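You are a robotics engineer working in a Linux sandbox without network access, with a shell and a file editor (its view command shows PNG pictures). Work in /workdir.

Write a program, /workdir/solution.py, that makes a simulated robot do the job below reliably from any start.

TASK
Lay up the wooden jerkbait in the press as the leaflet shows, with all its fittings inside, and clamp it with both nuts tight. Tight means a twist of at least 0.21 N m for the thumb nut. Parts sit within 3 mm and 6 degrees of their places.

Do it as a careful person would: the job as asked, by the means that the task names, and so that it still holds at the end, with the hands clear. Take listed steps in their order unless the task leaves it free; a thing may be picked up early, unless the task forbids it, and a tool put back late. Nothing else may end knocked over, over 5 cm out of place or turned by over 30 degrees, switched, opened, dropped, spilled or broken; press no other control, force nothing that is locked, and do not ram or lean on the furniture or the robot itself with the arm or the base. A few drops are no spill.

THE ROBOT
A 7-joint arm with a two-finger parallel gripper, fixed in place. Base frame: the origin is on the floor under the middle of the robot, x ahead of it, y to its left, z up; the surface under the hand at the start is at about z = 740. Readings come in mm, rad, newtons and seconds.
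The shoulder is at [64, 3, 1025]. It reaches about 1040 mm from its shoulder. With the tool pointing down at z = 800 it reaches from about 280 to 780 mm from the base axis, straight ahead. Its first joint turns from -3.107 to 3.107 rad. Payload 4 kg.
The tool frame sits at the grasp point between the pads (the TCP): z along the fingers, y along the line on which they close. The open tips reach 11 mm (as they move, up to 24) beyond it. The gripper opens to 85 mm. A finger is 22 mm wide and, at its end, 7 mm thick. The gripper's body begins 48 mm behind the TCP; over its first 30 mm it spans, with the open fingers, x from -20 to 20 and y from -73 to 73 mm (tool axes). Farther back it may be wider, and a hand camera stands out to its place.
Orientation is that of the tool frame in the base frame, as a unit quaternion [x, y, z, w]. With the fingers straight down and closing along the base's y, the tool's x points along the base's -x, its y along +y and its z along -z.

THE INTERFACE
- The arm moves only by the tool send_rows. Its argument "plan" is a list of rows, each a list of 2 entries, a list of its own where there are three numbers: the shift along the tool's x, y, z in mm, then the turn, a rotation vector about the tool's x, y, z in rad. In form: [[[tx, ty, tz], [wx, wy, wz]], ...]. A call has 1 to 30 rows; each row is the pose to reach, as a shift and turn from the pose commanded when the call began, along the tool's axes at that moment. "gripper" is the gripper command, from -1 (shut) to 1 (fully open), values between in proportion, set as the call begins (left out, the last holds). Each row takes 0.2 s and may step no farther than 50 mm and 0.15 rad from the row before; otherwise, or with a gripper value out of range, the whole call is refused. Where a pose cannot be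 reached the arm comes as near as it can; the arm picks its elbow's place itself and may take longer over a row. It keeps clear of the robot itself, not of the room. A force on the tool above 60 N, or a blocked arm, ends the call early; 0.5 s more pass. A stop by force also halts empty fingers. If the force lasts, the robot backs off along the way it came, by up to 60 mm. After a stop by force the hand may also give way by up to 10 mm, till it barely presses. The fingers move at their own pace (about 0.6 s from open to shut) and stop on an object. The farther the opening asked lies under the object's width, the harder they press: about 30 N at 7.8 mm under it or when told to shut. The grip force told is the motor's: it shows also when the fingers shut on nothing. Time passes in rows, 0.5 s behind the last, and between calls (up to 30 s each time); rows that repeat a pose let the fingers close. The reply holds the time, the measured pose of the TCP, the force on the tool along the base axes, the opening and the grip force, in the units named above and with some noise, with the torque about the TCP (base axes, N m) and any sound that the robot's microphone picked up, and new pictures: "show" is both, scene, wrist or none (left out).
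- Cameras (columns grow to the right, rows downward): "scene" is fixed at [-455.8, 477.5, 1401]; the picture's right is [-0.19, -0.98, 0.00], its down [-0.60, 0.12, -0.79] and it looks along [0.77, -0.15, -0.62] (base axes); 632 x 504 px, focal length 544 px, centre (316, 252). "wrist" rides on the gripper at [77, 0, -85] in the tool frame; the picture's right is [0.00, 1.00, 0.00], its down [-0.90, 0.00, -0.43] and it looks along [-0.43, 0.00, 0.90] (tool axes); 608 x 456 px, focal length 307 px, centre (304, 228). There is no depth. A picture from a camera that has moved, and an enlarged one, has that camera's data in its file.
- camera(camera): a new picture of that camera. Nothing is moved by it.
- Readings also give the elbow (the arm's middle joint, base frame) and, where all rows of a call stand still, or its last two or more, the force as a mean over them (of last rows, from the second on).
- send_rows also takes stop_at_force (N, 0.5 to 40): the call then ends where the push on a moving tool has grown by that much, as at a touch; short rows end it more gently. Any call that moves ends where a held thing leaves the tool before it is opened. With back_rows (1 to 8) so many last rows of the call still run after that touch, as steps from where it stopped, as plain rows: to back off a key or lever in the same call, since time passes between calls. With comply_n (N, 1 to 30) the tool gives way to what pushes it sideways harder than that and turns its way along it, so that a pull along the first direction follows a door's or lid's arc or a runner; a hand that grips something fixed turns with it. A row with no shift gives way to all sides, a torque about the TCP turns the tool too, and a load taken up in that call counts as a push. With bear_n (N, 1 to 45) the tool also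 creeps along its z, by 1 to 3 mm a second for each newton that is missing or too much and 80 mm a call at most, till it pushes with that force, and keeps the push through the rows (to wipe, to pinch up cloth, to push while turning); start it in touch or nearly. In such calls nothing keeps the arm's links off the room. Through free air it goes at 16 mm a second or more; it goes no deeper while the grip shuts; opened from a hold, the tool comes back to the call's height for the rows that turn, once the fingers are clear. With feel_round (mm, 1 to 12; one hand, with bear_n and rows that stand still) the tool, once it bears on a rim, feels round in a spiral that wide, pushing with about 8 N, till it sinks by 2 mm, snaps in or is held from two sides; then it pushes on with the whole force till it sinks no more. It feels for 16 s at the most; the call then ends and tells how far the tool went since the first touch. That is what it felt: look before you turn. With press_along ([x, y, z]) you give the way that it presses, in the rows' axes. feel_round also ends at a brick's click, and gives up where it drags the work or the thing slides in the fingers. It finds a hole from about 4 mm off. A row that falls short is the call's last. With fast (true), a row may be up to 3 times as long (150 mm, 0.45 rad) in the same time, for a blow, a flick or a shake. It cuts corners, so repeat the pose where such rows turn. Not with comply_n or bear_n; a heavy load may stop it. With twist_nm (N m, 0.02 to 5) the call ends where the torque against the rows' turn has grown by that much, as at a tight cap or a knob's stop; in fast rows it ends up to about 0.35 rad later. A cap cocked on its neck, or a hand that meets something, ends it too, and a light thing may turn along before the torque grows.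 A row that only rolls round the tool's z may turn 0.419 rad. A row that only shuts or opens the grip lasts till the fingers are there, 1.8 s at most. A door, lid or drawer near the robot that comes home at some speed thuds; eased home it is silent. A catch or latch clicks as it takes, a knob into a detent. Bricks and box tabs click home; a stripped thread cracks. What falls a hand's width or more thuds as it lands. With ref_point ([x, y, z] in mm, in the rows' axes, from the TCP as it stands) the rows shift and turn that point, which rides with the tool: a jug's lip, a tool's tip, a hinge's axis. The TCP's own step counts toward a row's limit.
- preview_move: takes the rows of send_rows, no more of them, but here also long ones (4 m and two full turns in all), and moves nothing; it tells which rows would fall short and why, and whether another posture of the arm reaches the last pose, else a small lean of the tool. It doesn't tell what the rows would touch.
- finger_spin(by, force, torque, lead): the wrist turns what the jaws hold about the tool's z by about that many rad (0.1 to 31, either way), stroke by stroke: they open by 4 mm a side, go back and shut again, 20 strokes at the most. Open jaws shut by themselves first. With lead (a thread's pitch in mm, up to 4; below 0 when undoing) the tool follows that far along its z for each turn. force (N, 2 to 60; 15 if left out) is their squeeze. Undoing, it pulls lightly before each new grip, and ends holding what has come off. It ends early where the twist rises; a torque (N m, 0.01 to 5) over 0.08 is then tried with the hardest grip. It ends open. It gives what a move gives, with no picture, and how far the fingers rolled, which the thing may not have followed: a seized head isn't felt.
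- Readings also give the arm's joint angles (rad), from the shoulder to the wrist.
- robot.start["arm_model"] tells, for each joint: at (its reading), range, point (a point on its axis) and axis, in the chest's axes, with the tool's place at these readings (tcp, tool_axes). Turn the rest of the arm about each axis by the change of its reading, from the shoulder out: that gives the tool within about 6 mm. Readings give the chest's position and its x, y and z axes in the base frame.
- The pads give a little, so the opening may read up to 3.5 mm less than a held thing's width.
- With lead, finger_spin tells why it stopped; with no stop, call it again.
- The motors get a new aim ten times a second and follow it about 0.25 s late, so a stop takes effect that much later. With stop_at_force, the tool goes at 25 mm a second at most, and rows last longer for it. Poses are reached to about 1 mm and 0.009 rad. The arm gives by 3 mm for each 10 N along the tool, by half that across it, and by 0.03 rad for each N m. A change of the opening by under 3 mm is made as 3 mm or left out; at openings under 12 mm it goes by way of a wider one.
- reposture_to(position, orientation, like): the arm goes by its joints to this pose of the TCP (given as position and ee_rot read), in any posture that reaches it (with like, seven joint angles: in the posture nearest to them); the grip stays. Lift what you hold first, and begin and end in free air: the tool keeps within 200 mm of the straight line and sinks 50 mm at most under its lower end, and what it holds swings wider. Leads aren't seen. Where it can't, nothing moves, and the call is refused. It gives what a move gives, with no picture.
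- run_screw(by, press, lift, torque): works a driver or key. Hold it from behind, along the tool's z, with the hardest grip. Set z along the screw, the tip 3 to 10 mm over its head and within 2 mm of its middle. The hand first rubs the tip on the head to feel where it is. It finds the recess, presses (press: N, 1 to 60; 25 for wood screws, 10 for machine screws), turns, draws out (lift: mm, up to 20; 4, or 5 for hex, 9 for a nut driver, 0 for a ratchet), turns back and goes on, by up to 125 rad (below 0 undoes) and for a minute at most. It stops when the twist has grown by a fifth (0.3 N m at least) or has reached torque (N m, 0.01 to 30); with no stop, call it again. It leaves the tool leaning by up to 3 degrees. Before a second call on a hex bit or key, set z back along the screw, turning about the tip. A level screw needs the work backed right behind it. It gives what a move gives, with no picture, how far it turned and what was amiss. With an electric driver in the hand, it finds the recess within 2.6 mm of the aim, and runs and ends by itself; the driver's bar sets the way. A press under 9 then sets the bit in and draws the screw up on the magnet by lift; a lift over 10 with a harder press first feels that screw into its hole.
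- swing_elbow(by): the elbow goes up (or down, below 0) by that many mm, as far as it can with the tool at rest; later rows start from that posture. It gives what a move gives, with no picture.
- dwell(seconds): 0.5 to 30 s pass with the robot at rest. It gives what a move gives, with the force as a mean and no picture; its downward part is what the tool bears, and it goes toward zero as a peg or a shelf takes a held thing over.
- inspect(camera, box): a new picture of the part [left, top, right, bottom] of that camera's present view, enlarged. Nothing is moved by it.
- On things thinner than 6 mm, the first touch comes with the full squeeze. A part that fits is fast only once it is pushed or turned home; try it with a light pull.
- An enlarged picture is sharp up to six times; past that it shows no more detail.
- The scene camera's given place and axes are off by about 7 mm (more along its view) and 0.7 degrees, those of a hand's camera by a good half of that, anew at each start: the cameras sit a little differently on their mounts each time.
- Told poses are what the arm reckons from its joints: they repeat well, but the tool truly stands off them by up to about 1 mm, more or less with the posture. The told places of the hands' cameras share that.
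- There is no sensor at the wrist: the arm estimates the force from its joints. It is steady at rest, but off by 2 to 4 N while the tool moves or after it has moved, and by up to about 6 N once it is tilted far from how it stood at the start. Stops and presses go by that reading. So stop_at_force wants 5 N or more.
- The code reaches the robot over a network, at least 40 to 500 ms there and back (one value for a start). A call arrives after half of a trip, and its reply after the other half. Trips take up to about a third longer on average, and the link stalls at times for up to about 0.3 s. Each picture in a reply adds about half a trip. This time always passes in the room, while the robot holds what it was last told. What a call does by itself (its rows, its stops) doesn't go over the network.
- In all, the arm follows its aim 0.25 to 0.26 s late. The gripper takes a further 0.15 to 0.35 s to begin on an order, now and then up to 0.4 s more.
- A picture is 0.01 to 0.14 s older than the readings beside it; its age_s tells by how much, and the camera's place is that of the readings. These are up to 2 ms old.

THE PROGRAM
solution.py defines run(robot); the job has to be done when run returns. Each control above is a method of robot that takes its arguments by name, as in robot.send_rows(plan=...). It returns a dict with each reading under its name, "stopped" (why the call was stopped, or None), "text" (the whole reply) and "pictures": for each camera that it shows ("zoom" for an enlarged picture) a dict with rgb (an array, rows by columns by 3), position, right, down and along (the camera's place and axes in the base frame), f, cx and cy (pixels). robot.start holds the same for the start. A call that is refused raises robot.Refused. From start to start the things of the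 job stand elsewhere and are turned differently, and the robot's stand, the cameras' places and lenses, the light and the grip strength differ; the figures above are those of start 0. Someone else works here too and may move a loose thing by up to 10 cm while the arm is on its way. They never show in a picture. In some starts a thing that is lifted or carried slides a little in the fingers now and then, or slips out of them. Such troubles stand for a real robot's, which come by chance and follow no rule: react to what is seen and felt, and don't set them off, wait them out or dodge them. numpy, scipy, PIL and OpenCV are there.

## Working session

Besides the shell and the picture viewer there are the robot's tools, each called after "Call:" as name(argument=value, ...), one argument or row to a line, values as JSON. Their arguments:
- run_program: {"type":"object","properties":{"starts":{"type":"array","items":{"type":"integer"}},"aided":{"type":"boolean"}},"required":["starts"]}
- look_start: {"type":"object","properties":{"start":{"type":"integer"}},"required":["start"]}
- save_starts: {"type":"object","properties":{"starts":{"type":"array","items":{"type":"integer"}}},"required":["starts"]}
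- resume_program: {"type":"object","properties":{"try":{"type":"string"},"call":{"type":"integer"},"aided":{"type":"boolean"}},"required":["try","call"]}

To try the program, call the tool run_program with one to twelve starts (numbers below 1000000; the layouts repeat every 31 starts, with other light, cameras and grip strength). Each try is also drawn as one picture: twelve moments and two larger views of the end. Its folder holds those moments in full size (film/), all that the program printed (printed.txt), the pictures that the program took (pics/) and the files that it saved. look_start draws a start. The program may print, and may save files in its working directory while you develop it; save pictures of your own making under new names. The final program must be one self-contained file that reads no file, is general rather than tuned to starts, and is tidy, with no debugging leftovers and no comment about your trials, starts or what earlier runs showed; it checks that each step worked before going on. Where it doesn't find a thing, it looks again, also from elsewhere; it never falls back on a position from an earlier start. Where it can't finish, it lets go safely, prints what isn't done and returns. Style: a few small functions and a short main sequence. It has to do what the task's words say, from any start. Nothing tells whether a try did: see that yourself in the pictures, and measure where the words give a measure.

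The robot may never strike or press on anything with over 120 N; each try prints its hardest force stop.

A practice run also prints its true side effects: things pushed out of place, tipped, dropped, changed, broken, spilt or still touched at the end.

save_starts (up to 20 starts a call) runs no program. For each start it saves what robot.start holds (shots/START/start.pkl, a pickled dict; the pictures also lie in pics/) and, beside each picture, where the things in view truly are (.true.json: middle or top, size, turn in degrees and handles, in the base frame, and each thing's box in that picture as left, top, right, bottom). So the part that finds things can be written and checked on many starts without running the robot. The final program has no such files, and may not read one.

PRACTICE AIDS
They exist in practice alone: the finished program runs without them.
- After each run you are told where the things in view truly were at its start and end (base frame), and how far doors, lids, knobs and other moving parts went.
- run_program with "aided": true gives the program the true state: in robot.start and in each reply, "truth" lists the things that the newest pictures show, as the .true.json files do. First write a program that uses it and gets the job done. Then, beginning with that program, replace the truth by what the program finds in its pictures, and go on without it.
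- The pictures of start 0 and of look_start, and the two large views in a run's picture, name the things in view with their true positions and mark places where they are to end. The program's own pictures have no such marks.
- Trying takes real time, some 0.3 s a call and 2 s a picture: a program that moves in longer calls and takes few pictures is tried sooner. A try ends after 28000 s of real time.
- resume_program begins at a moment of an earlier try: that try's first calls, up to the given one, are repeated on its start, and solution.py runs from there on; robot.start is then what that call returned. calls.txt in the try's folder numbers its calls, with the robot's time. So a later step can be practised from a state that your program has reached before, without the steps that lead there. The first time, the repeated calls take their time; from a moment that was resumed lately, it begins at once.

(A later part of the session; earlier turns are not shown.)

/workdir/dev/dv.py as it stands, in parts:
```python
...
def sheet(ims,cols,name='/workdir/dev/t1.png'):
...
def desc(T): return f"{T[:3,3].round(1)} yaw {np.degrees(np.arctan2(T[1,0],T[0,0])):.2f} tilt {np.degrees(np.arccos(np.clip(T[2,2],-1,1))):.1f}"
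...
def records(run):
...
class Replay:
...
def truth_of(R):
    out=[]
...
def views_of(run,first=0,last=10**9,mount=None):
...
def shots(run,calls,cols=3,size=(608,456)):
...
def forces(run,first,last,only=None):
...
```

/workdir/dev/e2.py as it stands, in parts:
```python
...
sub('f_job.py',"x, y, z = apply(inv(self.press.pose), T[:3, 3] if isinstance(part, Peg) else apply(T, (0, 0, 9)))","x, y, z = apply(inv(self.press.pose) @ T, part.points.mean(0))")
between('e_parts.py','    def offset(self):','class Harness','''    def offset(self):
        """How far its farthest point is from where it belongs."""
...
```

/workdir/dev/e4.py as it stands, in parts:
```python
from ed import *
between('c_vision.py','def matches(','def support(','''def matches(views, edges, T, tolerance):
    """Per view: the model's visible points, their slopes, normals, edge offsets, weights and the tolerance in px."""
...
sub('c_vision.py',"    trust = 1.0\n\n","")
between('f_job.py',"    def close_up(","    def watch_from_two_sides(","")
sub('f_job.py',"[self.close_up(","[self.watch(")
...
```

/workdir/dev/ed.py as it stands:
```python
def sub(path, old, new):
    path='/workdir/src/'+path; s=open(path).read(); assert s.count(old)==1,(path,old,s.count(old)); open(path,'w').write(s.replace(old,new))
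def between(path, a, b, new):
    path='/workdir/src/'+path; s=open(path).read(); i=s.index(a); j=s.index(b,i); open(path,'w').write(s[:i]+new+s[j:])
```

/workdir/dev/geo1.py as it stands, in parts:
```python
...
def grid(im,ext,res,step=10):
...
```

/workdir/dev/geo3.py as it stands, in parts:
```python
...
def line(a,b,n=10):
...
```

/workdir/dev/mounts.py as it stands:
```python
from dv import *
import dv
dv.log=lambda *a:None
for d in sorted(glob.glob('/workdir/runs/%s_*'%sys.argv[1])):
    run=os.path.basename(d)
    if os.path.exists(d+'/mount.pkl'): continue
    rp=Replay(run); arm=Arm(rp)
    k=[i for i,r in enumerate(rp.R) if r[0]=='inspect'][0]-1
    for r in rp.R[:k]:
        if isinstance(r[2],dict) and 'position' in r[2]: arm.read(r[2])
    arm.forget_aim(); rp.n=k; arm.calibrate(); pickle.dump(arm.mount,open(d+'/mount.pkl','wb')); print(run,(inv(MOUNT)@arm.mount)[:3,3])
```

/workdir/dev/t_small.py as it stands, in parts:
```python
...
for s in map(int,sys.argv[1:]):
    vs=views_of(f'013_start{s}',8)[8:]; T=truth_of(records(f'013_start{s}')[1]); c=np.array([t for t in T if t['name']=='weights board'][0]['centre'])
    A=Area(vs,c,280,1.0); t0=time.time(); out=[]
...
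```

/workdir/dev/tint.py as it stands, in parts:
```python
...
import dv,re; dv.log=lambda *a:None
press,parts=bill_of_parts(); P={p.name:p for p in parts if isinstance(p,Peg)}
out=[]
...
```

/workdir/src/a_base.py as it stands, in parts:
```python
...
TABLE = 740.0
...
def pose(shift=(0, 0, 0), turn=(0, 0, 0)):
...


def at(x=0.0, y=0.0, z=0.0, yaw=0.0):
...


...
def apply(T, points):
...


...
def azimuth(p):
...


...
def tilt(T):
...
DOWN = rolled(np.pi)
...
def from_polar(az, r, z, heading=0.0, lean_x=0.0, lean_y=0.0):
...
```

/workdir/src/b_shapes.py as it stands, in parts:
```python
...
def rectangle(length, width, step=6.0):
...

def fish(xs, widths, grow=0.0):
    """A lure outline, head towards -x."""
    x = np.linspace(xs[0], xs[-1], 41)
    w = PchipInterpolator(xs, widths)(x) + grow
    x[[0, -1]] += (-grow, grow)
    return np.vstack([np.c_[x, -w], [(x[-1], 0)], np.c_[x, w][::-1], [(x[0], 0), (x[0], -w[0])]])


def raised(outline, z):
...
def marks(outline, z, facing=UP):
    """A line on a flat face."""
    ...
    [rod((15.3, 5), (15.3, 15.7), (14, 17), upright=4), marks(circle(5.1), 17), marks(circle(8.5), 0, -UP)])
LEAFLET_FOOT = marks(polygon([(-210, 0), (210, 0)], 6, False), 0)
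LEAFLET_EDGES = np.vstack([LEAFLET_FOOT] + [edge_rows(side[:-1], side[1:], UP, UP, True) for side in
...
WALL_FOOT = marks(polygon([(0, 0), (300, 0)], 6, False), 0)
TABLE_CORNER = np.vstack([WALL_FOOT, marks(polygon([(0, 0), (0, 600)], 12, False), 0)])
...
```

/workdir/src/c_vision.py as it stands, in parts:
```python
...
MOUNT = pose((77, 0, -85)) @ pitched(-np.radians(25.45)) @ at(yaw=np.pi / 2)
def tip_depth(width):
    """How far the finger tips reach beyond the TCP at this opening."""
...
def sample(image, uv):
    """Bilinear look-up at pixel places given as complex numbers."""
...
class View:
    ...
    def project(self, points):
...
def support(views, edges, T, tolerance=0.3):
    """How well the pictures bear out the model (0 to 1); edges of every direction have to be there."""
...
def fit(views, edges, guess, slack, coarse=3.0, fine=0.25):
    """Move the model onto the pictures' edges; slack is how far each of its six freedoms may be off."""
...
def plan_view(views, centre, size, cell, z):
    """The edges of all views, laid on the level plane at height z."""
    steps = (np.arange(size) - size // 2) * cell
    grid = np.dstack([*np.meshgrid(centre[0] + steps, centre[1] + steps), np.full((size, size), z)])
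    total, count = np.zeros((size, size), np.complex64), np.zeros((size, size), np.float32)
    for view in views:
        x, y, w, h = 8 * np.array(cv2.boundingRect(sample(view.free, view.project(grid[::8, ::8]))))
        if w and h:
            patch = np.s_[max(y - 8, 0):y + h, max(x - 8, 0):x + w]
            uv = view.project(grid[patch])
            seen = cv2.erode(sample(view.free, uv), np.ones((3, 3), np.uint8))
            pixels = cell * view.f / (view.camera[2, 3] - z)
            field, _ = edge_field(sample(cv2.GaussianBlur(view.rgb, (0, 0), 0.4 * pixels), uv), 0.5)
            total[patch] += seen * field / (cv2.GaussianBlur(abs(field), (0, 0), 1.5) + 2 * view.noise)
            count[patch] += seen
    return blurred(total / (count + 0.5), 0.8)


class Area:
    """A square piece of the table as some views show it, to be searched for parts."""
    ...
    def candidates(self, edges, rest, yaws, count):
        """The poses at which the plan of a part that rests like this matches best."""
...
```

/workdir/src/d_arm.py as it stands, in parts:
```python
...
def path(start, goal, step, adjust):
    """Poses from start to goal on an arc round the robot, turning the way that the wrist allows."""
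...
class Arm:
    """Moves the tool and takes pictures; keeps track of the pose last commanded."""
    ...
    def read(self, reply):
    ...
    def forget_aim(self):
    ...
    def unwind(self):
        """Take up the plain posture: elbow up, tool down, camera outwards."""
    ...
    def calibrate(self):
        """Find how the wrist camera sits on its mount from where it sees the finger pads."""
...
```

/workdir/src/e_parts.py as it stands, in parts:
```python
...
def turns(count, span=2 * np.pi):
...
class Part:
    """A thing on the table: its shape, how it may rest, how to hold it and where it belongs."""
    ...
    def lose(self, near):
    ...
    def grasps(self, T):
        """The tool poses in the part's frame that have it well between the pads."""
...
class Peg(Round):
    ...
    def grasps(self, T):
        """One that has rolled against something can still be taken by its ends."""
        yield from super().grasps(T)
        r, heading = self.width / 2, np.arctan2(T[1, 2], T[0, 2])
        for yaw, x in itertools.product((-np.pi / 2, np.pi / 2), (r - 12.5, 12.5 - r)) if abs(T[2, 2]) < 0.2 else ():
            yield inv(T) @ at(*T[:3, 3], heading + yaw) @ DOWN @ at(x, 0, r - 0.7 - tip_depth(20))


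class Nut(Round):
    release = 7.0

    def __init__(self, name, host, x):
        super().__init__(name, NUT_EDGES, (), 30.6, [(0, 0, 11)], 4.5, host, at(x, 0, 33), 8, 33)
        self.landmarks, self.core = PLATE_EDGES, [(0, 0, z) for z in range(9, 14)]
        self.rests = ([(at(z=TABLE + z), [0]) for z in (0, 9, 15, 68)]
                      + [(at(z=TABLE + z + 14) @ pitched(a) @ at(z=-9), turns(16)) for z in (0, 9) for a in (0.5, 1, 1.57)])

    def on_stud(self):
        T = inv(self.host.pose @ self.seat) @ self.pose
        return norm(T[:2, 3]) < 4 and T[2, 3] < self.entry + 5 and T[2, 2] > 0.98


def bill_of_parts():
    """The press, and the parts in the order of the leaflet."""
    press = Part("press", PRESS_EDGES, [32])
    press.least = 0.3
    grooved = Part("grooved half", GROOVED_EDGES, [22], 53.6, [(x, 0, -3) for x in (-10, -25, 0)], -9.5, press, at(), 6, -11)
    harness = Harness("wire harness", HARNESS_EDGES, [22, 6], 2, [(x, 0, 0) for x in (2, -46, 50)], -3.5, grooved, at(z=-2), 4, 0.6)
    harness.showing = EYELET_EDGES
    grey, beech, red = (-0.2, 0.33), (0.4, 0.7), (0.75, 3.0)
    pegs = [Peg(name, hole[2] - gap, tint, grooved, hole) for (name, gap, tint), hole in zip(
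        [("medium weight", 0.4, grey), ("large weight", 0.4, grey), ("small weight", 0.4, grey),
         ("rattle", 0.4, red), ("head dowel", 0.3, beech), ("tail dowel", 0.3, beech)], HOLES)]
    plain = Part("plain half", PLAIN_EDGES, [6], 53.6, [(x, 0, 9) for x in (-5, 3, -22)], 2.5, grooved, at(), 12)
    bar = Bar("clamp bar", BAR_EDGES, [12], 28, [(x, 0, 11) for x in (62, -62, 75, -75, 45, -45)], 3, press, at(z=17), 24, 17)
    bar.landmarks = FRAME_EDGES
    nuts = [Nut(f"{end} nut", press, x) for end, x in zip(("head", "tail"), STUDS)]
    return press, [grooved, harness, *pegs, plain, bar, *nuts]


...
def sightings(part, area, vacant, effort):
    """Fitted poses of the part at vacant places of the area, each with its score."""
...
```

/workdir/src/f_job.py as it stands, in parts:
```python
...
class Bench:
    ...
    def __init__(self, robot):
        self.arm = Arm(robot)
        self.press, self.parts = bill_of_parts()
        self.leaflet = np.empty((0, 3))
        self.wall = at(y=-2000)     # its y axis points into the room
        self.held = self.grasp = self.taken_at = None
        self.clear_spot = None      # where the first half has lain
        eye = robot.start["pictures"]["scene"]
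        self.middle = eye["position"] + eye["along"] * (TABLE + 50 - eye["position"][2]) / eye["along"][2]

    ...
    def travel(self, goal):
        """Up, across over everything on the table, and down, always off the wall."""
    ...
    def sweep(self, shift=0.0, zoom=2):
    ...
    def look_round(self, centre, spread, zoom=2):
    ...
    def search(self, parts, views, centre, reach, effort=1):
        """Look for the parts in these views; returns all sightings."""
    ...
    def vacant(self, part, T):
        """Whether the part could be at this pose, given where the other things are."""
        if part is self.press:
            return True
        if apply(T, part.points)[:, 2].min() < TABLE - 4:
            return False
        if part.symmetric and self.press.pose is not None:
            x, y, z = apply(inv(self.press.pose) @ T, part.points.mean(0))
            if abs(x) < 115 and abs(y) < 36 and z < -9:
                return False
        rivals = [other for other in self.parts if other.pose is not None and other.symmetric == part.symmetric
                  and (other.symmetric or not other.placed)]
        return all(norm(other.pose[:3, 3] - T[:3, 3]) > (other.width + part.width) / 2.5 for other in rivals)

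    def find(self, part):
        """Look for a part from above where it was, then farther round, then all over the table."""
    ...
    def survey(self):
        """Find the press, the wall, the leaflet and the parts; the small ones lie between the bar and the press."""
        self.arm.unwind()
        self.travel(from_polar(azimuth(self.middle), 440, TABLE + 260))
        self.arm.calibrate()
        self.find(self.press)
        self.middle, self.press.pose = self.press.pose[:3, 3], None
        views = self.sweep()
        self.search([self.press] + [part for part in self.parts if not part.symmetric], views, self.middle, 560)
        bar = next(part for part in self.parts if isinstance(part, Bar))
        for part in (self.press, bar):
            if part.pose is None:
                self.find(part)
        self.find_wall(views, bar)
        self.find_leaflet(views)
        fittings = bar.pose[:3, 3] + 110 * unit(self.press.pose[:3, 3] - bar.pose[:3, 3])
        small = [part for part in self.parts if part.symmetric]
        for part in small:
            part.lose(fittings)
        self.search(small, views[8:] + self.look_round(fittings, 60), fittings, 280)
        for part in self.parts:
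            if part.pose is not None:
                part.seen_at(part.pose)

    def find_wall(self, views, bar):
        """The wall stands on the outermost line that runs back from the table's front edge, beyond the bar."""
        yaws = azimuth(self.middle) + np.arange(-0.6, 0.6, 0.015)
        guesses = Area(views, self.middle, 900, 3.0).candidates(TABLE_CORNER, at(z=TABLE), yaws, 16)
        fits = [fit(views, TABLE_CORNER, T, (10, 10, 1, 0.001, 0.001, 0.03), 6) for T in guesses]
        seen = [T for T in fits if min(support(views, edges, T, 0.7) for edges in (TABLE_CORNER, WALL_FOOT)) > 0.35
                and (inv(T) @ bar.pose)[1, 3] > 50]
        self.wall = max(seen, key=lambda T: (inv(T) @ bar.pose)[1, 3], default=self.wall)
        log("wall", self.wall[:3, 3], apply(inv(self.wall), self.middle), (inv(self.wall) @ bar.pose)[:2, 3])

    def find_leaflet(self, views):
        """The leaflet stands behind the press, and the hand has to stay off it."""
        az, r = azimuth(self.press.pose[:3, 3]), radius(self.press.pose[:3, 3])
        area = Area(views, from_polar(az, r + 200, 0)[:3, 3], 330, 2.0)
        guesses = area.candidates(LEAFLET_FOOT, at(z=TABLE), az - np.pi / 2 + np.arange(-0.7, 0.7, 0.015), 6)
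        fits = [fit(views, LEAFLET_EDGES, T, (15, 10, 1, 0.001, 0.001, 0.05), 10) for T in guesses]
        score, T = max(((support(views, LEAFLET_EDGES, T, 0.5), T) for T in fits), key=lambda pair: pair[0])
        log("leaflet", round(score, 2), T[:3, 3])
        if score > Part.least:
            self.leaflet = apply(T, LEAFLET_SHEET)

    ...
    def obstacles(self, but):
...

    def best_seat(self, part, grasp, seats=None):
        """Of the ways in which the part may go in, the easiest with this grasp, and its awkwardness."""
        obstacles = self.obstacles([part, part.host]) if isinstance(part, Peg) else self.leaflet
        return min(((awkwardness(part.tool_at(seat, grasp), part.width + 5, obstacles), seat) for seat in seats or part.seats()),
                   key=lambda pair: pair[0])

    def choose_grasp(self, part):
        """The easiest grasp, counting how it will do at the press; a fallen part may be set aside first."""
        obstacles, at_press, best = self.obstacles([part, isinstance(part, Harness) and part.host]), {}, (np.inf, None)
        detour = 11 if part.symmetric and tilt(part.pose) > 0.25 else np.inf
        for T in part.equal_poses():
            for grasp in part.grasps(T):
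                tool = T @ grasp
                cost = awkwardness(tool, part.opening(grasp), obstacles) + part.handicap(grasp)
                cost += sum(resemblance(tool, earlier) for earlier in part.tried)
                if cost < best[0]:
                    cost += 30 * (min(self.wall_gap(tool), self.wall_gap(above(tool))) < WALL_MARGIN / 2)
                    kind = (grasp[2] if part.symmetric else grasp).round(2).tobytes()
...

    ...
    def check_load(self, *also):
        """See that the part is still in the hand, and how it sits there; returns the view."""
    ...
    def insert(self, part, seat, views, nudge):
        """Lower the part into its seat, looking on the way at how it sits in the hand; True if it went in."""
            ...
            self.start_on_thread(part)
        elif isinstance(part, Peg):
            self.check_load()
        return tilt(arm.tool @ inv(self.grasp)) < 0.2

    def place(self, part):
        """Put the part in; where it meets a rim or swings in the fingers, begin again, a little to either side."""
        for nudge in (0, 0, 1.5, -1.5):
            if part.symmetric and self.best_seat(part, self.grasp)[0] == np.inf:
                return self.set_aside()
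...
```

```bash
cd /workdir && cat > /tmp/e.py <<'E'
import sys; sys.path.insert(0,'/workdir/dev')
from ed import *
between('d_arm.py','        guesses = sorted((at(*shift)','        self.mount = inv(best)','''        for reach in (4, 9):
            shifts = np.array(list(itertools.product(range(-reach, reach + 1), repeat=3))) * (2, 2, 3) @ MOUNT[:3, :3].T
            guesses = sorted((at(*shift) for shift in shifts), key=lambda T: -support(views, None, T, 1.0))
            fits = [fit(views, None, T, (5, 5, 5, 0.01, 0.01, 0.01), 1.5, 0.05) for T in guesses[:2 * reach]]
            best = max(fits, key=lambda T: support(views, None, T, 0.15))
            if support(views, None, best, 0.15) > 0.65:
                break
''')
E
python3 /tmp/e.py; cat > /tmp/a.py <<'E'
exec(open('/workdir/dev/dv.py').read())
log=print
for r in ('028_start98','028_start60'):
    rp=Replay(r); arm=Arm(rp); t=time.time(); rp.n=2; arm.read(rp.R[1][2]); arm.forget_aim(); arm.calibrate(); print(time.time()-t)
shots('028_start129',[336,338,342,365,367,371],3,(500,375))
forces('028_start129',340,346); forces('028_start129',369,375)
E
python3 /tmp/a.py; grep "pick tail dowel\|feel stop" runs/028_start129/log.txt | cut -c1-120 | tail -24
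```

```text
calibration 0.8597382016653102 [ 11.68  -1.52 -18.35] [ 1.71 -2.62 -3.21]
15.937479019165039
calibration 0.8804451335188117 [-4.43 -3.96  9.06] [0.51 6.76 1.79]
1.9222588539123535
340 [567.4  98.7 844.6] h 1.15 w 13.7 F [1.8, -1.5, 1.2] M [-0.03, 0.27, 0.16] 
341 [579.1 147.1 778.9] h 1.06 w 13.7 F [-0.9, -0.9, -1.0] M [0.22, -0.1, -0.02] 
343 [579.2 146.9 779. ] h 1.06 w 13.7 F [-0.7, -0.9, -1.0] M [0.22, -0.1, 0.0] 
344 [580.8 149.9 777.5] h 1.06 w 13.9 F [-0.8, -1.0, -0.7] M [0.22, -0.1, 0.02] stopped in row 4: the force on the tool changed by as much as was asked; the commanded pose now lies on the ro
345 [581.  149.7 777.5] h 1.06 w 13.9 F [-0.6, -0.9, -1.1] M [0.2, -0.11, 0.02] 
346 [581.  149.7 777.6] h 1.06 w 18.8 F [-0.7, -1.0, -1.0] M [0.19, -0.11, 0.0] 
369 [579.2 180.6 848.7] h -0.57 w 25.9 F [-0.7, 2.0, 1.2] M [-0.4, -0.02, 0.0] 
370 [578.5 180.6 788.6] h -0.57 w 25.9 F [0.5, 1.1, 0.8] M [-0.22, 0.19, 0.15] 
372 [578.5 180.5 788.7] h -0.57 w 25.9 F [0.4, 1.0, 0.7] M [-0.21, 0.18, 0.14] 
373 [578.3 180.8 778.7] h -0.57 w 25.9 F [0.8, 1.3, 2.6] M [-0.28, 0.21, 0.15] stopped in row 7: the force on the tool changed by as much as was asked; the commanded pose now lies on the ro
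374 [578.5 181.  778.8] h -0.57 w 25.9 F [1.0, 1.6, 1.9] M [-0.27, 0.21, 0.14] 
375 [578.5 180.9 778.7] h -0.57 w 30.8 F [1.4, 1.5, 1.6] M [-0.26, 0.23, 0.14] 
[333] pick tail dowel [  0.29 545.85 771.68   1.06   0.89  -0.5 ] grasp [-18.24   0.03  19.27] 0.6 [ 0.45  0.55 -0.09  1
[344]   feel stop short 11.27 [-0.8, -1.0, -0.7]
[348] pick tail dowel [  0.3  546.22 769.95   1.04   0.85  -0.5 ] grasp [-18.3    0.02  19.35] 0.6 [ 0.1   0.32 -0.09  1
[359]   feel stop short 8.77 [1.0, 0.6, -0.1]
[362] pick tail dowel [  0.33 549.13 773.87  -0.57  -0.     0.  ] grasp [-20.61   8.47   0.09] 1.57 [-0.86  1.1  -0.89  
[373]   feel stop short 5.28 [0.8, 1.3, 2.6]
[376] pick tail dowel [  0.32 563.65 773.42  -0.56  -0.     0.  ] grasp [-20.59   8.53  -0.06] 1.57 [ 0.42  0.74  0.15  
[387]   feel stop short 4.9 [0.0, -0.1, 2.6]
[390] pick tail dowel [  0.3  546.16 771.32   1.04   0.83  -0.49] grasp [-18.31   0.02  19.36] 0.6 [ 0.4   0.78  0.14  1
[401]   feel stop short 10.88 [0.0, 0.4, 1.4]
[404] pick tail dowel [  0.33 549.14 772.89  -0.57  -0.     0.  ] grasp [-20.61  -8.47  -0.23] 1.56 [-0.89  1.12 -0.93  
[415]   feel stop short 4.97 [-0.4, -1.1, 3.4]
[418] pick tail dowel [  0.32 563.79 773.83  -0.56  -0.     0.  ] grasp [-20.59   8.52   0.03] 1.57 [ 0.4   0.75  0.12  
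[429]   feel stop short 5.24 [-0.1, -1.8, 2.3]
[432] pick tail dowel [  0.3  545.98 771.28   1.03   0.83  -0.5 ] grasp [-18.31   0.01  19.37] 0.6 [ 0.38  0.77  0.12  1
[443]   feel stop short 10.54 [-0.4, -0.7, 0.8]
[446] pick tail dowel [  0.34 549.22 773.03  -0.57  -0.     0.  ] grasp [-20.6   -8.48  -0.18] 1.56 [-0.89  1.13 -0.95  
[457]   feel stop short 5.61 [-0.7, -0.2, 3.2]
[460] pick tail dowel [  0.32 563.54 773.1   -0.56  -0.     0.  ] grasp [-20.59  -8.52   0.1 ] 1.57 [ 0.39  0.74  0.1   
[471]   feel stop short 4.55 [0.9, -1.4, 2.5]
[474] pick tail dowel [  0.3  546.33 771.84   1.04   0.84  -0.5 ] grasp [-18.31   0.02  19.37] 0.6 [ 0.38  0.78  0.1   1
[485]   feel stop short 9.74 [0.6, -1.8, -0.2]
[488] pick tail dowel [  0.33 549.13 773.33  -0.57  -0.     0.  ] grasp [-20.6   -8.48  -0.17] 1.56 [-0.9   1.14 -0.96  
[499]   feel stop short 4.89 [0.0, -1.2, 1.6]
```

View /workdir/dev/t1.png

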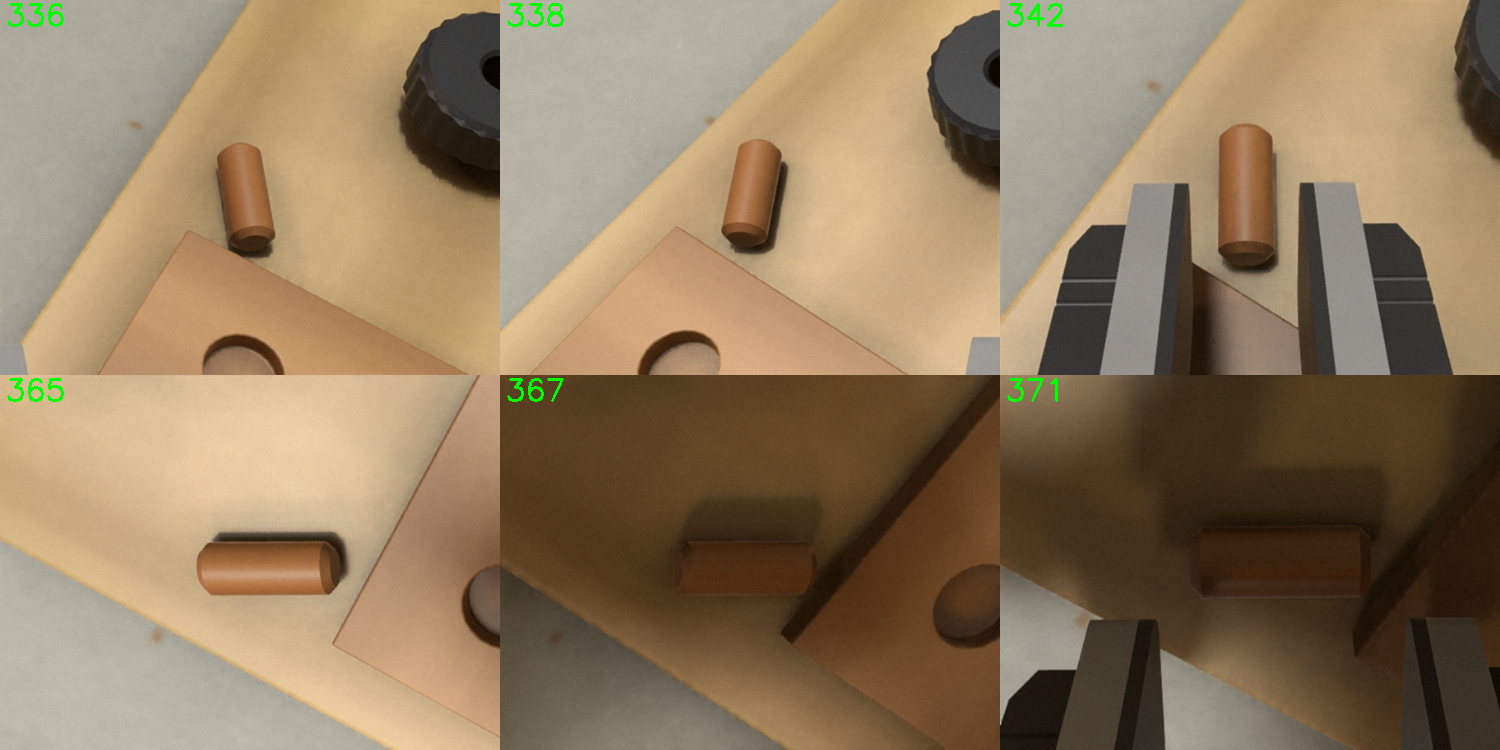

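```bash
cd /workdir && (cd dev; python3 mounts.py 028 >/dev/null 2>&1; ls ../runs/028*/mount.pkl | wc -l); cat > /tmp/a.py <<'E'
exec(open('/workdir/dev/dv.py').read())
ims=[]
for run,z in (('028_start129',749),('028_start121',755)):
    s,R=records(run); t=[t for t in truth_of(R[:70]) if t['name']=='weights board'][0]; print({k:t[k] for k in t if k!='box'})
    T=at(*t['centre'][:2],0,np.radians(t['yaw']))
    V=views_of(run,52,66)
    st=np.arange(-170,170,.4); X,Y=np.meshgrid(st[50:-50],-st); grid=apply(T,np.dstack([X,Y,np.full(X.shape,z)]))
    tot=np.zeros(X.shape+(3,)); cnt=np.zeros(X.shape)
    for v in V:
        uv=v.project(grid); m=sample(v.free,uv)>0; tot+=sample(v.rgb,uv)*m[...,None]; cnt+=m
    im=(255*(tot/np.maximum(cnt,1)[...,None]/255)**.8).astype(np.uint8)[...,::-1].copy()
    for k in range(-150,151,50):
        cv2.putText(im,str(k),(int((k+150)/.4)-10,15),0,.45,(255,0,0)); cv2.line(im,(int((k+150)/.4),18),(int((k+150)/.4),30),(255,0,0))
        cv2.putText(im,str(k),(0,int((170-k)/.4)-3),0,.45,(255,0,0)); cv2.line(im,(0,int((170-k)/.4)),(30,int((170-k)/.4)),(255,0,0))
    ims.append(im)
sheet(ims,2)
E
python3 /tmp/a.py
```

```text
10
{'name': 'weights board', 'centre': [650.0, 101.0, 747.0], 'size': [240.0, 310.0, 15.0], 'yaw': -46.0, 'tilt': 0, 'foot_top_z': [740.0, 755.0]}
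{'name': 'weights board', 'centre': [612.0, 99.0, 747.0], 'size': [240.0, 310.0, 15.0], 'yaw': -45.0, 'tilt': 0, 'foot_top_z': [740.0, 755.0]}
```

View /workdir/dev/t1.png

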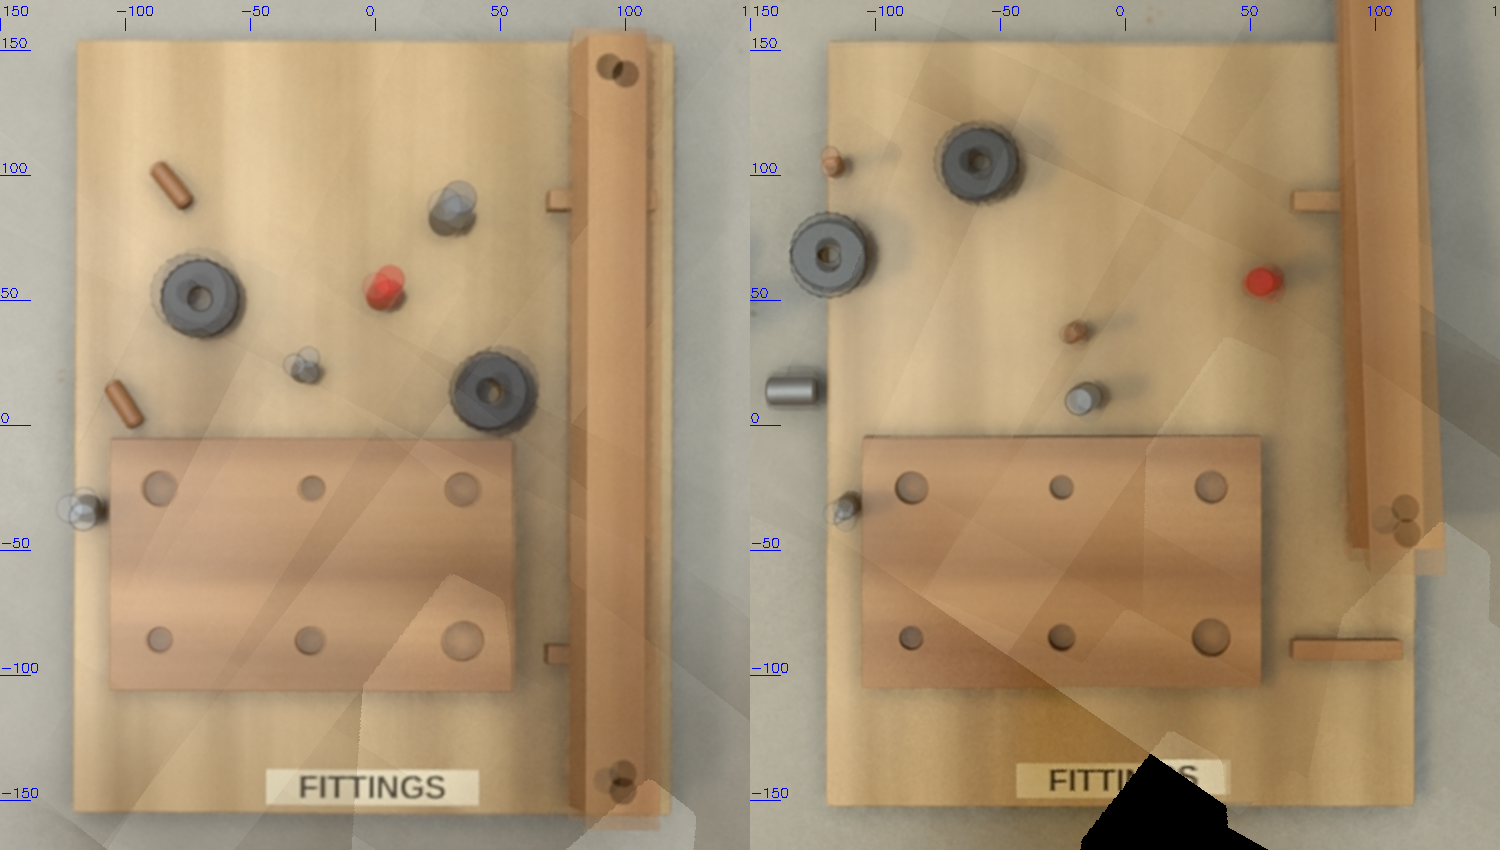

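```bash
cd /workdir && cat > /tmp/e.py <<'E'
import sys; sys.path.insert(0,'/workdir/dev')
from ed import *
sub('b_shapes.py','''def fish(xs''','''def grid(x0, x1, y0, y1):
    return np.mgrid[x0:x1 + 1:2.5, y0:y1 + 1:2.5].reshape(2, -1).T


def fish(xs''')
sub('c_vision.py','''    grid = np.dstack([*np.meshgrid''','''    plane = np.dstack([*np.meshgrid''')
sub('c_vision.py','view.project(grid[::8, ::8])','view.project(plane[::8, ::8])')
sub('c_vision.py','view.project(grid[patch])','view.project(plane[patch])')
sub('b_shapes.py','LEAFLET_FOOT =','''BOARD_EDGES = np.vstack([marks(rectangle(240, 310, 10), 0), marks(rectangle(160, 100, 4) - (25, 55), 6)])
BOARD_TOPS = np.vstack([raised(grid(-120, 120, -155, 155), -1.5), raised(grid(-105, 55, -105, -5), 4.5)]
                       + [raised(grid(67, 111, y - 4, y + 4), 4.5) for y in (-90, 90)])
LEAFLET_FOOT =''')
sub('e_parts.py','''    """The press, and the parts in the order of the leaflet."""
''','''    """The press, the board with the fittings, and the parts in the order of the leaflet."""
    board = Part("fittings board", BOARD_EDGES, ())
    board.rests = [(at(z=TABLE + 9), yaws) for yaws in turns(180).reshape(2, -1)]
''')
sub('e_parts.py','''    press.least = 0.3
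''','''    press.least = board.least = 0.3
''')
sub('e_parts.py','return press, [grooved','return press, board, [grooved')
between('e_parts.py','''        """One that has rolled against something''','''\n\nclass Nut''','''        """One that lies against something is taken with the edges of the pads, by its sides or by its ends."""
        yield from super().grasps(T)
        r, heading = self.width / 2, np.arctan2(T[1, 2], T[0, 2])
        if abs(T[2, 2]) < 0.2:
            for yaw, (across, x, span) in itertools.product(turns(2), [(0, 10, 2 * r), (np.pi / 2, 12.5 - r, 20)]):
                tool = at(*T[:3, 3], heading + yaw + across) @ DOWN @ at(z=r - 0.7 - tip_depth(span))
                yield from (inv(T) @ tool @ at(side * x) for side in (-1, 1))
''')
sub('f_job.py','self.press, self.parts = bill_of_parts()','self.press, self.board, self.parts = bill_of_parts()')
sub('f_job.py','''        if part is self.press:
            return True''','''        if part.host is None:
            return True''')
between('f_job.py','''        """Find the press, the wall, the leaflet''','''        for part in self.parts:
            if part.pose is not None:
                part.seen_at''','''        """Find the press, then all round it, and last the small parts on their board."""
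        self.arm.unwind()
        self.travel(from_polar(azimuth(self.middle), 440, TABLE + 260))
        self.arm.calibrate()
        self.find(self.press)
        self.middle, self.press.pose = self.press.pose[:3, 3], None
        views = self.sweep()
        self.search([self.press, self.board] + [part for part in self.parts if not part.symmetric], views, self.middle, 560)
        for part in (self.press, self.board):
            if part.pose is None:
                self.find(part)
        self.find_wall(views)
        self.find_leaflet(views)
        fittings, small = self.board.pose[:3, 3], [part for part in self.parts if part.symmetric]
        for part in small:
            part.lose(fittings)
        views = views[8:] + self.look_round(fittings, 60)
        self.board.pose = fit(views, BOARD_EDGES, self.board.pose, self.board.slack)
        self.search(small, views, fittings, 280)
''')
between('f_job.py','    def find_wall(self, views, bar):','    def find_leaflet','''    def find_wall(self, views):
        """The wall stands on the outermost line that runs back from the table's front edge, beyond the board."""
        yaws = azimuth(self.middle) + np.arange(-0.6, 0.6, 0.015)
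        guesses = Area(views, self.middle, 900, 3.0).candidates(TABLE_CORNER, at(z=TABLE), yaws, 16)
        fits = [fit(views, TABLE_CORNER, T, (10, 10, 1, 0.001, 0.001, 0.03), 6) for T in guesses]
        seen = [T for T in fits if min(support(views, edges, T, 0.7) for edges in (TABLE_CORNER, WALL_FOOT)) > 0.35
                and (inv(T) @ self.board.pose)[1, 3] > 160]
        self.wall = max(seen, key=lambda T: (inv(T) @ self.board.pose)[1, 3], default=self.wall)
        log("wall", self.wall[:3, 3], apply(inv(self.wall), self.middle), (inv(self.wall) @ self.board.pose)[:2, 3])

''')
sub('f_job.py','''    def best_seat(''','''    def steps_round(self, part):
        """Points on the board and its tray near the part, where they rise above its foot."""
        tops, foot = apply(self.board.pose, BOARD_TOPS), apply(part.pose, part.points)[:, 2].min()
        return tops[(tops[:, 2] > foot + 2) & (norm(tops - part.pose[:3, 3], axis=1) < 45)]

    def best_seat(''')
sub('f_job.py','''        obstacles, at_press, best = self.obstacles([part, isinstance(part, Harness) and part.host]), {}, (np.inf, None)
''','''        obstacles = np.vstack([self.obstacles([part, isinstance(part, Harness) and part.host]), self.steps_round(part)])
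        at_press, best = {}, (np.inf, None)
''')
sub('f_job.py','''        elif isinstance(part, Peg):
            self.check_load()
        return tilt(arm.tool @ inv(self.grasp)) < 0.2
''','''        elif isinstance(part, Peg):
            grasp = self.grasp
            self.check_load()
            if tilt(arm.tool @ inv(self.grasp)) > 0.2:
                return False
            self.grasp = grasp
        return True
''')
E
python3 /tmp/e.py; sed -i 's/press,parts=bill_of_parts()/press,board,parts=bill_of_parts()/' dev/*.py
cat > dev/t_board.py <<'E'
from dv import *
import dv,re; dv.log=lambda *a:None
press,board,parts=bill_of_parts()
for d in sorted(glob.glob('/workdir/runs/028_*')+glob.glob('/workdir/runs/021_*')+glob.glob('/workdir/runs/027_*'))[int(sys.argv[1])::2]:
    run=os.path.basename(d); L=open(d+'/log.txt').read()
    if run=='028_start98': continue
    m=list(re.finditer(r'\[(\d+)\] found press [\d.]+ \[(.*)\]',L))[-1]; p=np.array(m[2].split(),float); n=int(m[1])
    V=views_of(run,n-25,n)[-20:]
    t=time.time()
    F=sorted(sightings(board,Area(V,p,660,2.0),lambda *a:True,1),key=lambda e:-e[0]); T=F[0][1]
    print(run[4:],[round(float(f[0]),2) for f in F[:4]],desc(T),round(time.time()-t,1),flush=True)
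E
cd dev; python3 t_board.py 0 > /tmp/w0 2>&1 & python3 /workdir/dev/t_board.py 1 > /tmp/w1 2>&1; wait; cat /tmp/w0 /tmp/w1
```

```text
start43 [0.68, 0.46, 0.4, 0.36] [654.9 114.5 748. ] yaw -48.84 tilt 0.7 2.4
start47 [0.65, 0.45, 0.45, 0.44] [627.5 216.2 748.2] yaw -41.20 tilt 1.1 2.3
start52 [0.72, 0.48, 0.47, 0.4] [637.6 239.3 749.2] yaw -43.69 tilt 1.0 2.3
start54 [0.67, 0.49, 0.39, 0.37] [591.2 223.5 748. ] yaw -46.58 tilt 0.3 2.4
start56 [0.61, 0.41, 0.39, 0.35] [612.5 169.4 748. ] yaw -44.86 tilt 0.7 2.4
start112 [0.73, 0.52, 0.47, 0.45] [622.2  91.7 748.6] yaw -50.11 tilt 0.5 2.2
start67 [0.69, 0.49, 0.46, 0.4] [649.4 100.  748.7] yaw -46.40 tilt 0.7 2.3
start72 [0.65, 0.45, 0.44, 0.38] [577.5 133.8 747.5] yaw -44.97 tilt 0.1 2.2
start80 [0.66, 0.4, 0.38, 0.38] [594.7 178.  750.1] yaw -49.56 tilt 0.7 2.3
start89 [0.73, 0.48, 0.42, 0.4] [651.7 124.7 749.2] yaw -39.07 tilt 0.3 2.4
start102 [0.68, 0.52, 0.48, 0.41] [635.9 285.3 748.4] yaw -47.66 tilt 0.7 2.3
start129 [0.65, 0.42, 0.41, 0.36] [650.  100.3 748.5] yaw -46.18 tilt 0.7 2.4
start33 [0.71, 0.5, 0.39, 0.36] [613.3  73.7 748. ] yaw -45.92 tilt 0.2 2.3
start57 [0.7, 0.48, 0.44, 0.4] [609.2 158.  748.4] yaw -45.21 tilt 0.6 2.5
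start61 [0.71, 0.48, 0.47, 0.4] [542.  166.9 748.2] yaw -49.30 tilt 0.3 2.2
start46 [0.7, 0.47, 0.4, 0.4] [657.7 204.  749.1] yaw -56.20 tilt 0.1 2.4
start48 [0.64, 0.45, 0.42, 0.34] [648.8 200.8 748.6] yaw -47.52 tilt 0.8 2.3
start53 [0.59, 0.4, 0.37, 0.37] [562.9 225.9 749.1] yaw -42.15 tilt 0.5 2.3
start55 [0.69, 0.48, 0.42, 0.41] [605.7 236.3 749.3] yaw -46.32 tilt 0.7 2.3
start81 [0.73, 0.52, 0.45, 0.37] [622.1  91.4 749. ] yaw -49.95 tilt 0.2 2.2
start62 [0.72, 0.47, 0.45, 0.45] [581.  124.  747.9] yaw -40.52 tilt 0.3 2.3
start71 [0.71, 0.56, 0.45, 0.45] [636.8 284.2 748. ] yaw -47.89 tilt 0.8 2.2
start73 [0.74, 0.5, 0.4, 0.39] [538.9 169.4 749. ] yaw -42.87 tilt 0.3 2.2
start82 [0.7, 0.54, 0.45, 0.4] [612.9 283.4 747.4] yaw -38.96 tilt 0.6 2.3
start90 [0.63, 0.52, 0.39, 0.36] [613.   98.  748.7] yaw -45.18 tilt 0.2 2.5
start121 [0.62, 0.42, 0.34, 0.31] [612.3  98.9 748.4] yaw -45.00 tilt 0.5 2.3
start133 [0.62, 0.52, 0.45, 0.41] [634.8 284.9 749. ] yaw -48.03 tilt 0.7 2.3
start45 [0.67, 0.43, 0.43, 0.4] [665.4 142.3 748.3] yaw -46.15 tilt 0.4 2.3
start60 [0.76, 0.51, 0.45, 0.42] [660.3 120.7 748.7] yaw -42.94 tilt 0.5 2.4
```

```bash
cd /workdir && grep -B4 "\[75\] TROUBLE" runs/028_start60/log.txt | cut -c1-170; grep -B4 -A4 "\[166\] TROUBLE" runs/028_start133/log.txt | cut -c1-170; awk '/pick clamp bar/{f=1} /pick head nut/{f=0} f' runs/028_start133/log.txt | cut -c1-150
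```

```text
[66] pick grooved half [  1.37 535.83 778.17  -2.18   0.     0.  ] grasp [-10.     0.    10.56] 0.0 [ 0.42  0.11  0.22  1.94 -0.05  0.67  0.06]
[71]   confirm grooved half 0.84 shift [ 0.48  0.9  -1.19] at [175.07 518.53 766.42] tilt 0.001 colour 0.0
[74]   feel None short 0.01 [0.7, 0.8, 3.0]
[75]   confirm grooved half 0.58 shift [-0.    0.01 -0.01] at [175.07 518.54 766.41] tilt 0.001 colour 0.0
[75] TROUBLE the grooved half is not where I expected it
[157] pick large weight [  0.4  696.08 783.48  -1.19  -0.01  -0.01] grasp [ 0.    0.   24.04] 0.0 [ 0.63  0.5  -0.24  1.89  0.15  0.47  0.01]
[162]   confirm large weight 0.85 shift [ 1.65  1.02 -0.33] at [702.38 273.84 759.12] tilt 0.0 colour 0.0
[165]   feel None short 0.54 [1.0, -0.3, 0.2]
[166]   confirm large weight 0.62 shift [-0.   -0.    0.01] at [702.37 273.83 759.13] tilt 0.0 colour 0.0
[166] TROUBLE the large weight is not where I expected it
[168] find large weight [702.38 273.84 759.12]
[198] found large weight 0.67 [755.69 323.62 756.67] 0.01
[198] pick large weight [  0.44 762.97 782.61  -0.7   -0.17  -0.2 ] grasp [-5.18  1.39 26.01] 0.25 [ 0.39  0.31 -0.02  1.72  0.01  0.61  0.  ]
[203]   confirm large weight 0.86 shift [0.75 0.38 2.03] at [756.44 324.   758.69] tilt 0.0 colour 0.0
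[384] pick clamp bar [  0.36 713.36 781.43   0.38  -0.01  -0.  ] grasp [45.    0.   26.46] 0.0 [ 1.3   0.58  0.34  1.75 -0.28  0.55  0.11]
[389]   confirm clamp bar 0.61 shift [ 1.05  0.18 -0.01] at [696.48 218.24 755.09] tilt 0.001 colour 0.0
[392]   feel None short -0.0 [-0.5, 0.6, 1.4]
[393]   confirm clamp bar 0.64 shift [0.12 0.09 0.01] at [696.6  218.33 755.1 ] tilt 0.002 colour 0.0
[395]   feel None short -0.3 [-0.8, -1.5, 0.2]
[396]   width 28.0 35.4
[398] place clamp bar [  0.9  631.1  840.66  -0.53   0.    -0.  ]
[402]   host press 0.59 0.55 shift [-0.18  0.16 -1.54] at [410.67 477.47 771.92] tilt 0.0
[403]   in hand 0.45 0.75 moved [5.   0.07 1.23] [ 0.26 -0.02  0.41]
[406]   in hand 1.0 0.65 moved [-0.    0.05 -0.27] [ 0.19 -0.02 -0.97]
[406]   host press 0.6 0.46 shift [ 0.14 -0.18 -0.5 ] at [410.81 477.29 771.43] tilt 0.0
[408]   feel stop short 24.94 [-0.4, -0.4, -0.5]
[409] place clamp bar [  0.9  626.83 839.56  -0.54   0.     0.  ]
[413]   host press 0.58 0.54 shift [-0.    0.05  0.16] at [410.81 477.34 771.59] tilt 0.0
[414]   in hand 1.0 0.72 moved [ 0.   -0.02  0.4 ] [-0.08 -0.   -0.19]
[417]   in hand 1.0 0.67 moved [-0.    0.09 -0.39] [ 0.33 -0.01  0.13]
[417]   host press 0.6 0.56 shift [ 0.06 -0.02 -0.02] at [410.87 477.32 771.57] tilt 0.0
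[419]   feel stop short 24.68 [-0.8, -0.1, 2.4]
[420] place clamp bar [  0.9  626.88 839.72  -0.54   0.     0.  ]
[424]   host press 0.57 0.51 shift [-0.05  0.04 -0.1 ] at [410.82 477.37 771.48] tilt 0.0
[425]   in hand 1.0 0.73 moved [ 0.   -0.07  0.55] [-0.25 -0.    0.09]
[428]   in hand 1.0 0.64 moved [-0.    0.06 -0.5 ] [0.24 0.01 0.14]
[428]   host press 0.59 0.53 shift [ 0.04  0.03 -0.11] at [410.86 477.4  771.37] tilt 0.0
[430]   feel stop short 24.63 [-1.5, -1.4, -0.2]
[431] place clamp bar [  0.9  626.97 839.57  -0.54   0.     0.  ]
[435]   host press 0.59 0.59 shift [ 0.08 -0.02  0.24] at [410.94 477.38 771.61] tilt 0.0
[436]   in hand 1.0 0.78 moved [0.   0.02 0.16] [0.08 0.01 0.27]
[439]   in hand 1.0 0.63 moved [ 0.    0.04 -0.02] [ 0.15 -0.01 -0.4 ]
[439]   host press 0.61 0.55 shift [ 0.03 -0.09 -0.03] at [410.97 477.29 771.58] tilt 0.0
[441]   feel stop short 24.38 [0.4, -1.9, 1.6]
[442] TROUBLE the clamp bar won't go in
[446]   feel None short 0.6 [-1.3, -0.4, -0.7]
[449] pick clamp bar [  0.36 732.16 782.51   0.37   0.05  -0.14] grasp [59.45  0.   27.84] 0.15 [ 0.39  1.25  0.24  0.3  -0.23  1.61  0.42]
[454]   confirm clamp bar 0.64 shift [-3.91 -3.21 -0.94] at [696.   217.64 754.02] tilt 0.001 colour 0.0
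[457]   feel None short -0.61 [-0.2, -0.7, 2.2]
[458]   confirm clamp bar 0.65 shift [ 0.24  0.13 -0.02] at [696.24 217.77 754.  ] tilt 0.001 colour 0.0
[460]   feel None short 0.14 [-0.7, 0.6, 1.6]
[461]   width 28.0 35.1
[463] place clamp bar [  0.89 643.28 840.55  -0.52  -0.08  -0.13]
[467]   host press 0.58 0.55 shift [-0.48  0.05  0.77] at [410.49 477.34 772.35] tilt 0.0
[468]   in hand 1.0 0.68 moved [ 0.32 -0.05 -0.08] [ 0.18  0.06 -2.46]
[471]   in hand 1.0 0.69 moved [-0.04 -0.01  0.03] [ 0.03  0.03 -0.1 ]
[471]   host press 0.58 0.51 shift [ 0.04 -0.04 -0.04] at [410.52 477.3  772.31] tilt 0.0
[473]   feel None short -0.0 [-0.1, 0.2, -2.8]
[479]   host press 0.44 0.48 shift [ 0.42 -0.52  0.13] at [410.94 476.78 772.45] tilt 0.011
[479]   confirm clamp bar 0.61 shift [-0.59  0.24 -0.54] at [410.5 476.9 788.9] tilt 0.001 colour 0.0
[479] CHECK clamp bar 1.75 [-0.46  0.43 -0.55]
```

```bash
cd /workdir && cat > /tmp/a.py <<'E'
exec(open('/workdir/dev/dv.py').read())
shots('028_start133',[403,406,468],3,(500,375))
E
python3 /tmp/a.py; grep -h "pick clamp bar" runs/02[178]*/log.txt | sed -E 's/.*grasp \[([^]]*)\] ([0-9.]+).*/\1 \2/' | awk '{print int($1),$4}' | sort | uniq -c; grep -h "in hand 0\.[04]" runs/02[78]*/log.txt | cut -c1-90 | head -30
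```

```text
      1 -29 0.75
      7 -45 0.0
      1 42 0.15
     16 45 0.0
      1 59 0.15
[70]   in hand 0.45 0.8 moved [5.54 0.17 3.25] [ 1.5  -0.04  0.05]
[296]   in hand 0.45 0.54 moved [-10.09   0.02  11.52] [  0.03 -94.71  -0.19]
[296]   in hand 0.45 0.55 moved [-1.08  0.06  1.36] [ 0.36 -0.32 -0.19]
[403]   in hand 0.45 0.75 moved [5.   0.07 1.23] [ 0.26 -0.02  0.41]
[111]   in hand 0.45 0.81 moved [4.43 0.19 3.44] [-0.07  0.59 -2.11]
[321]   in hand 0.45 0.59 moved [-8.53  0.27  9.63] [  -0.01 -109.32    0.56]
[321]   in hand 0.45 0.57 moved [-1.45  0.17  1.87] [-0.67  2.31  0.35]
```

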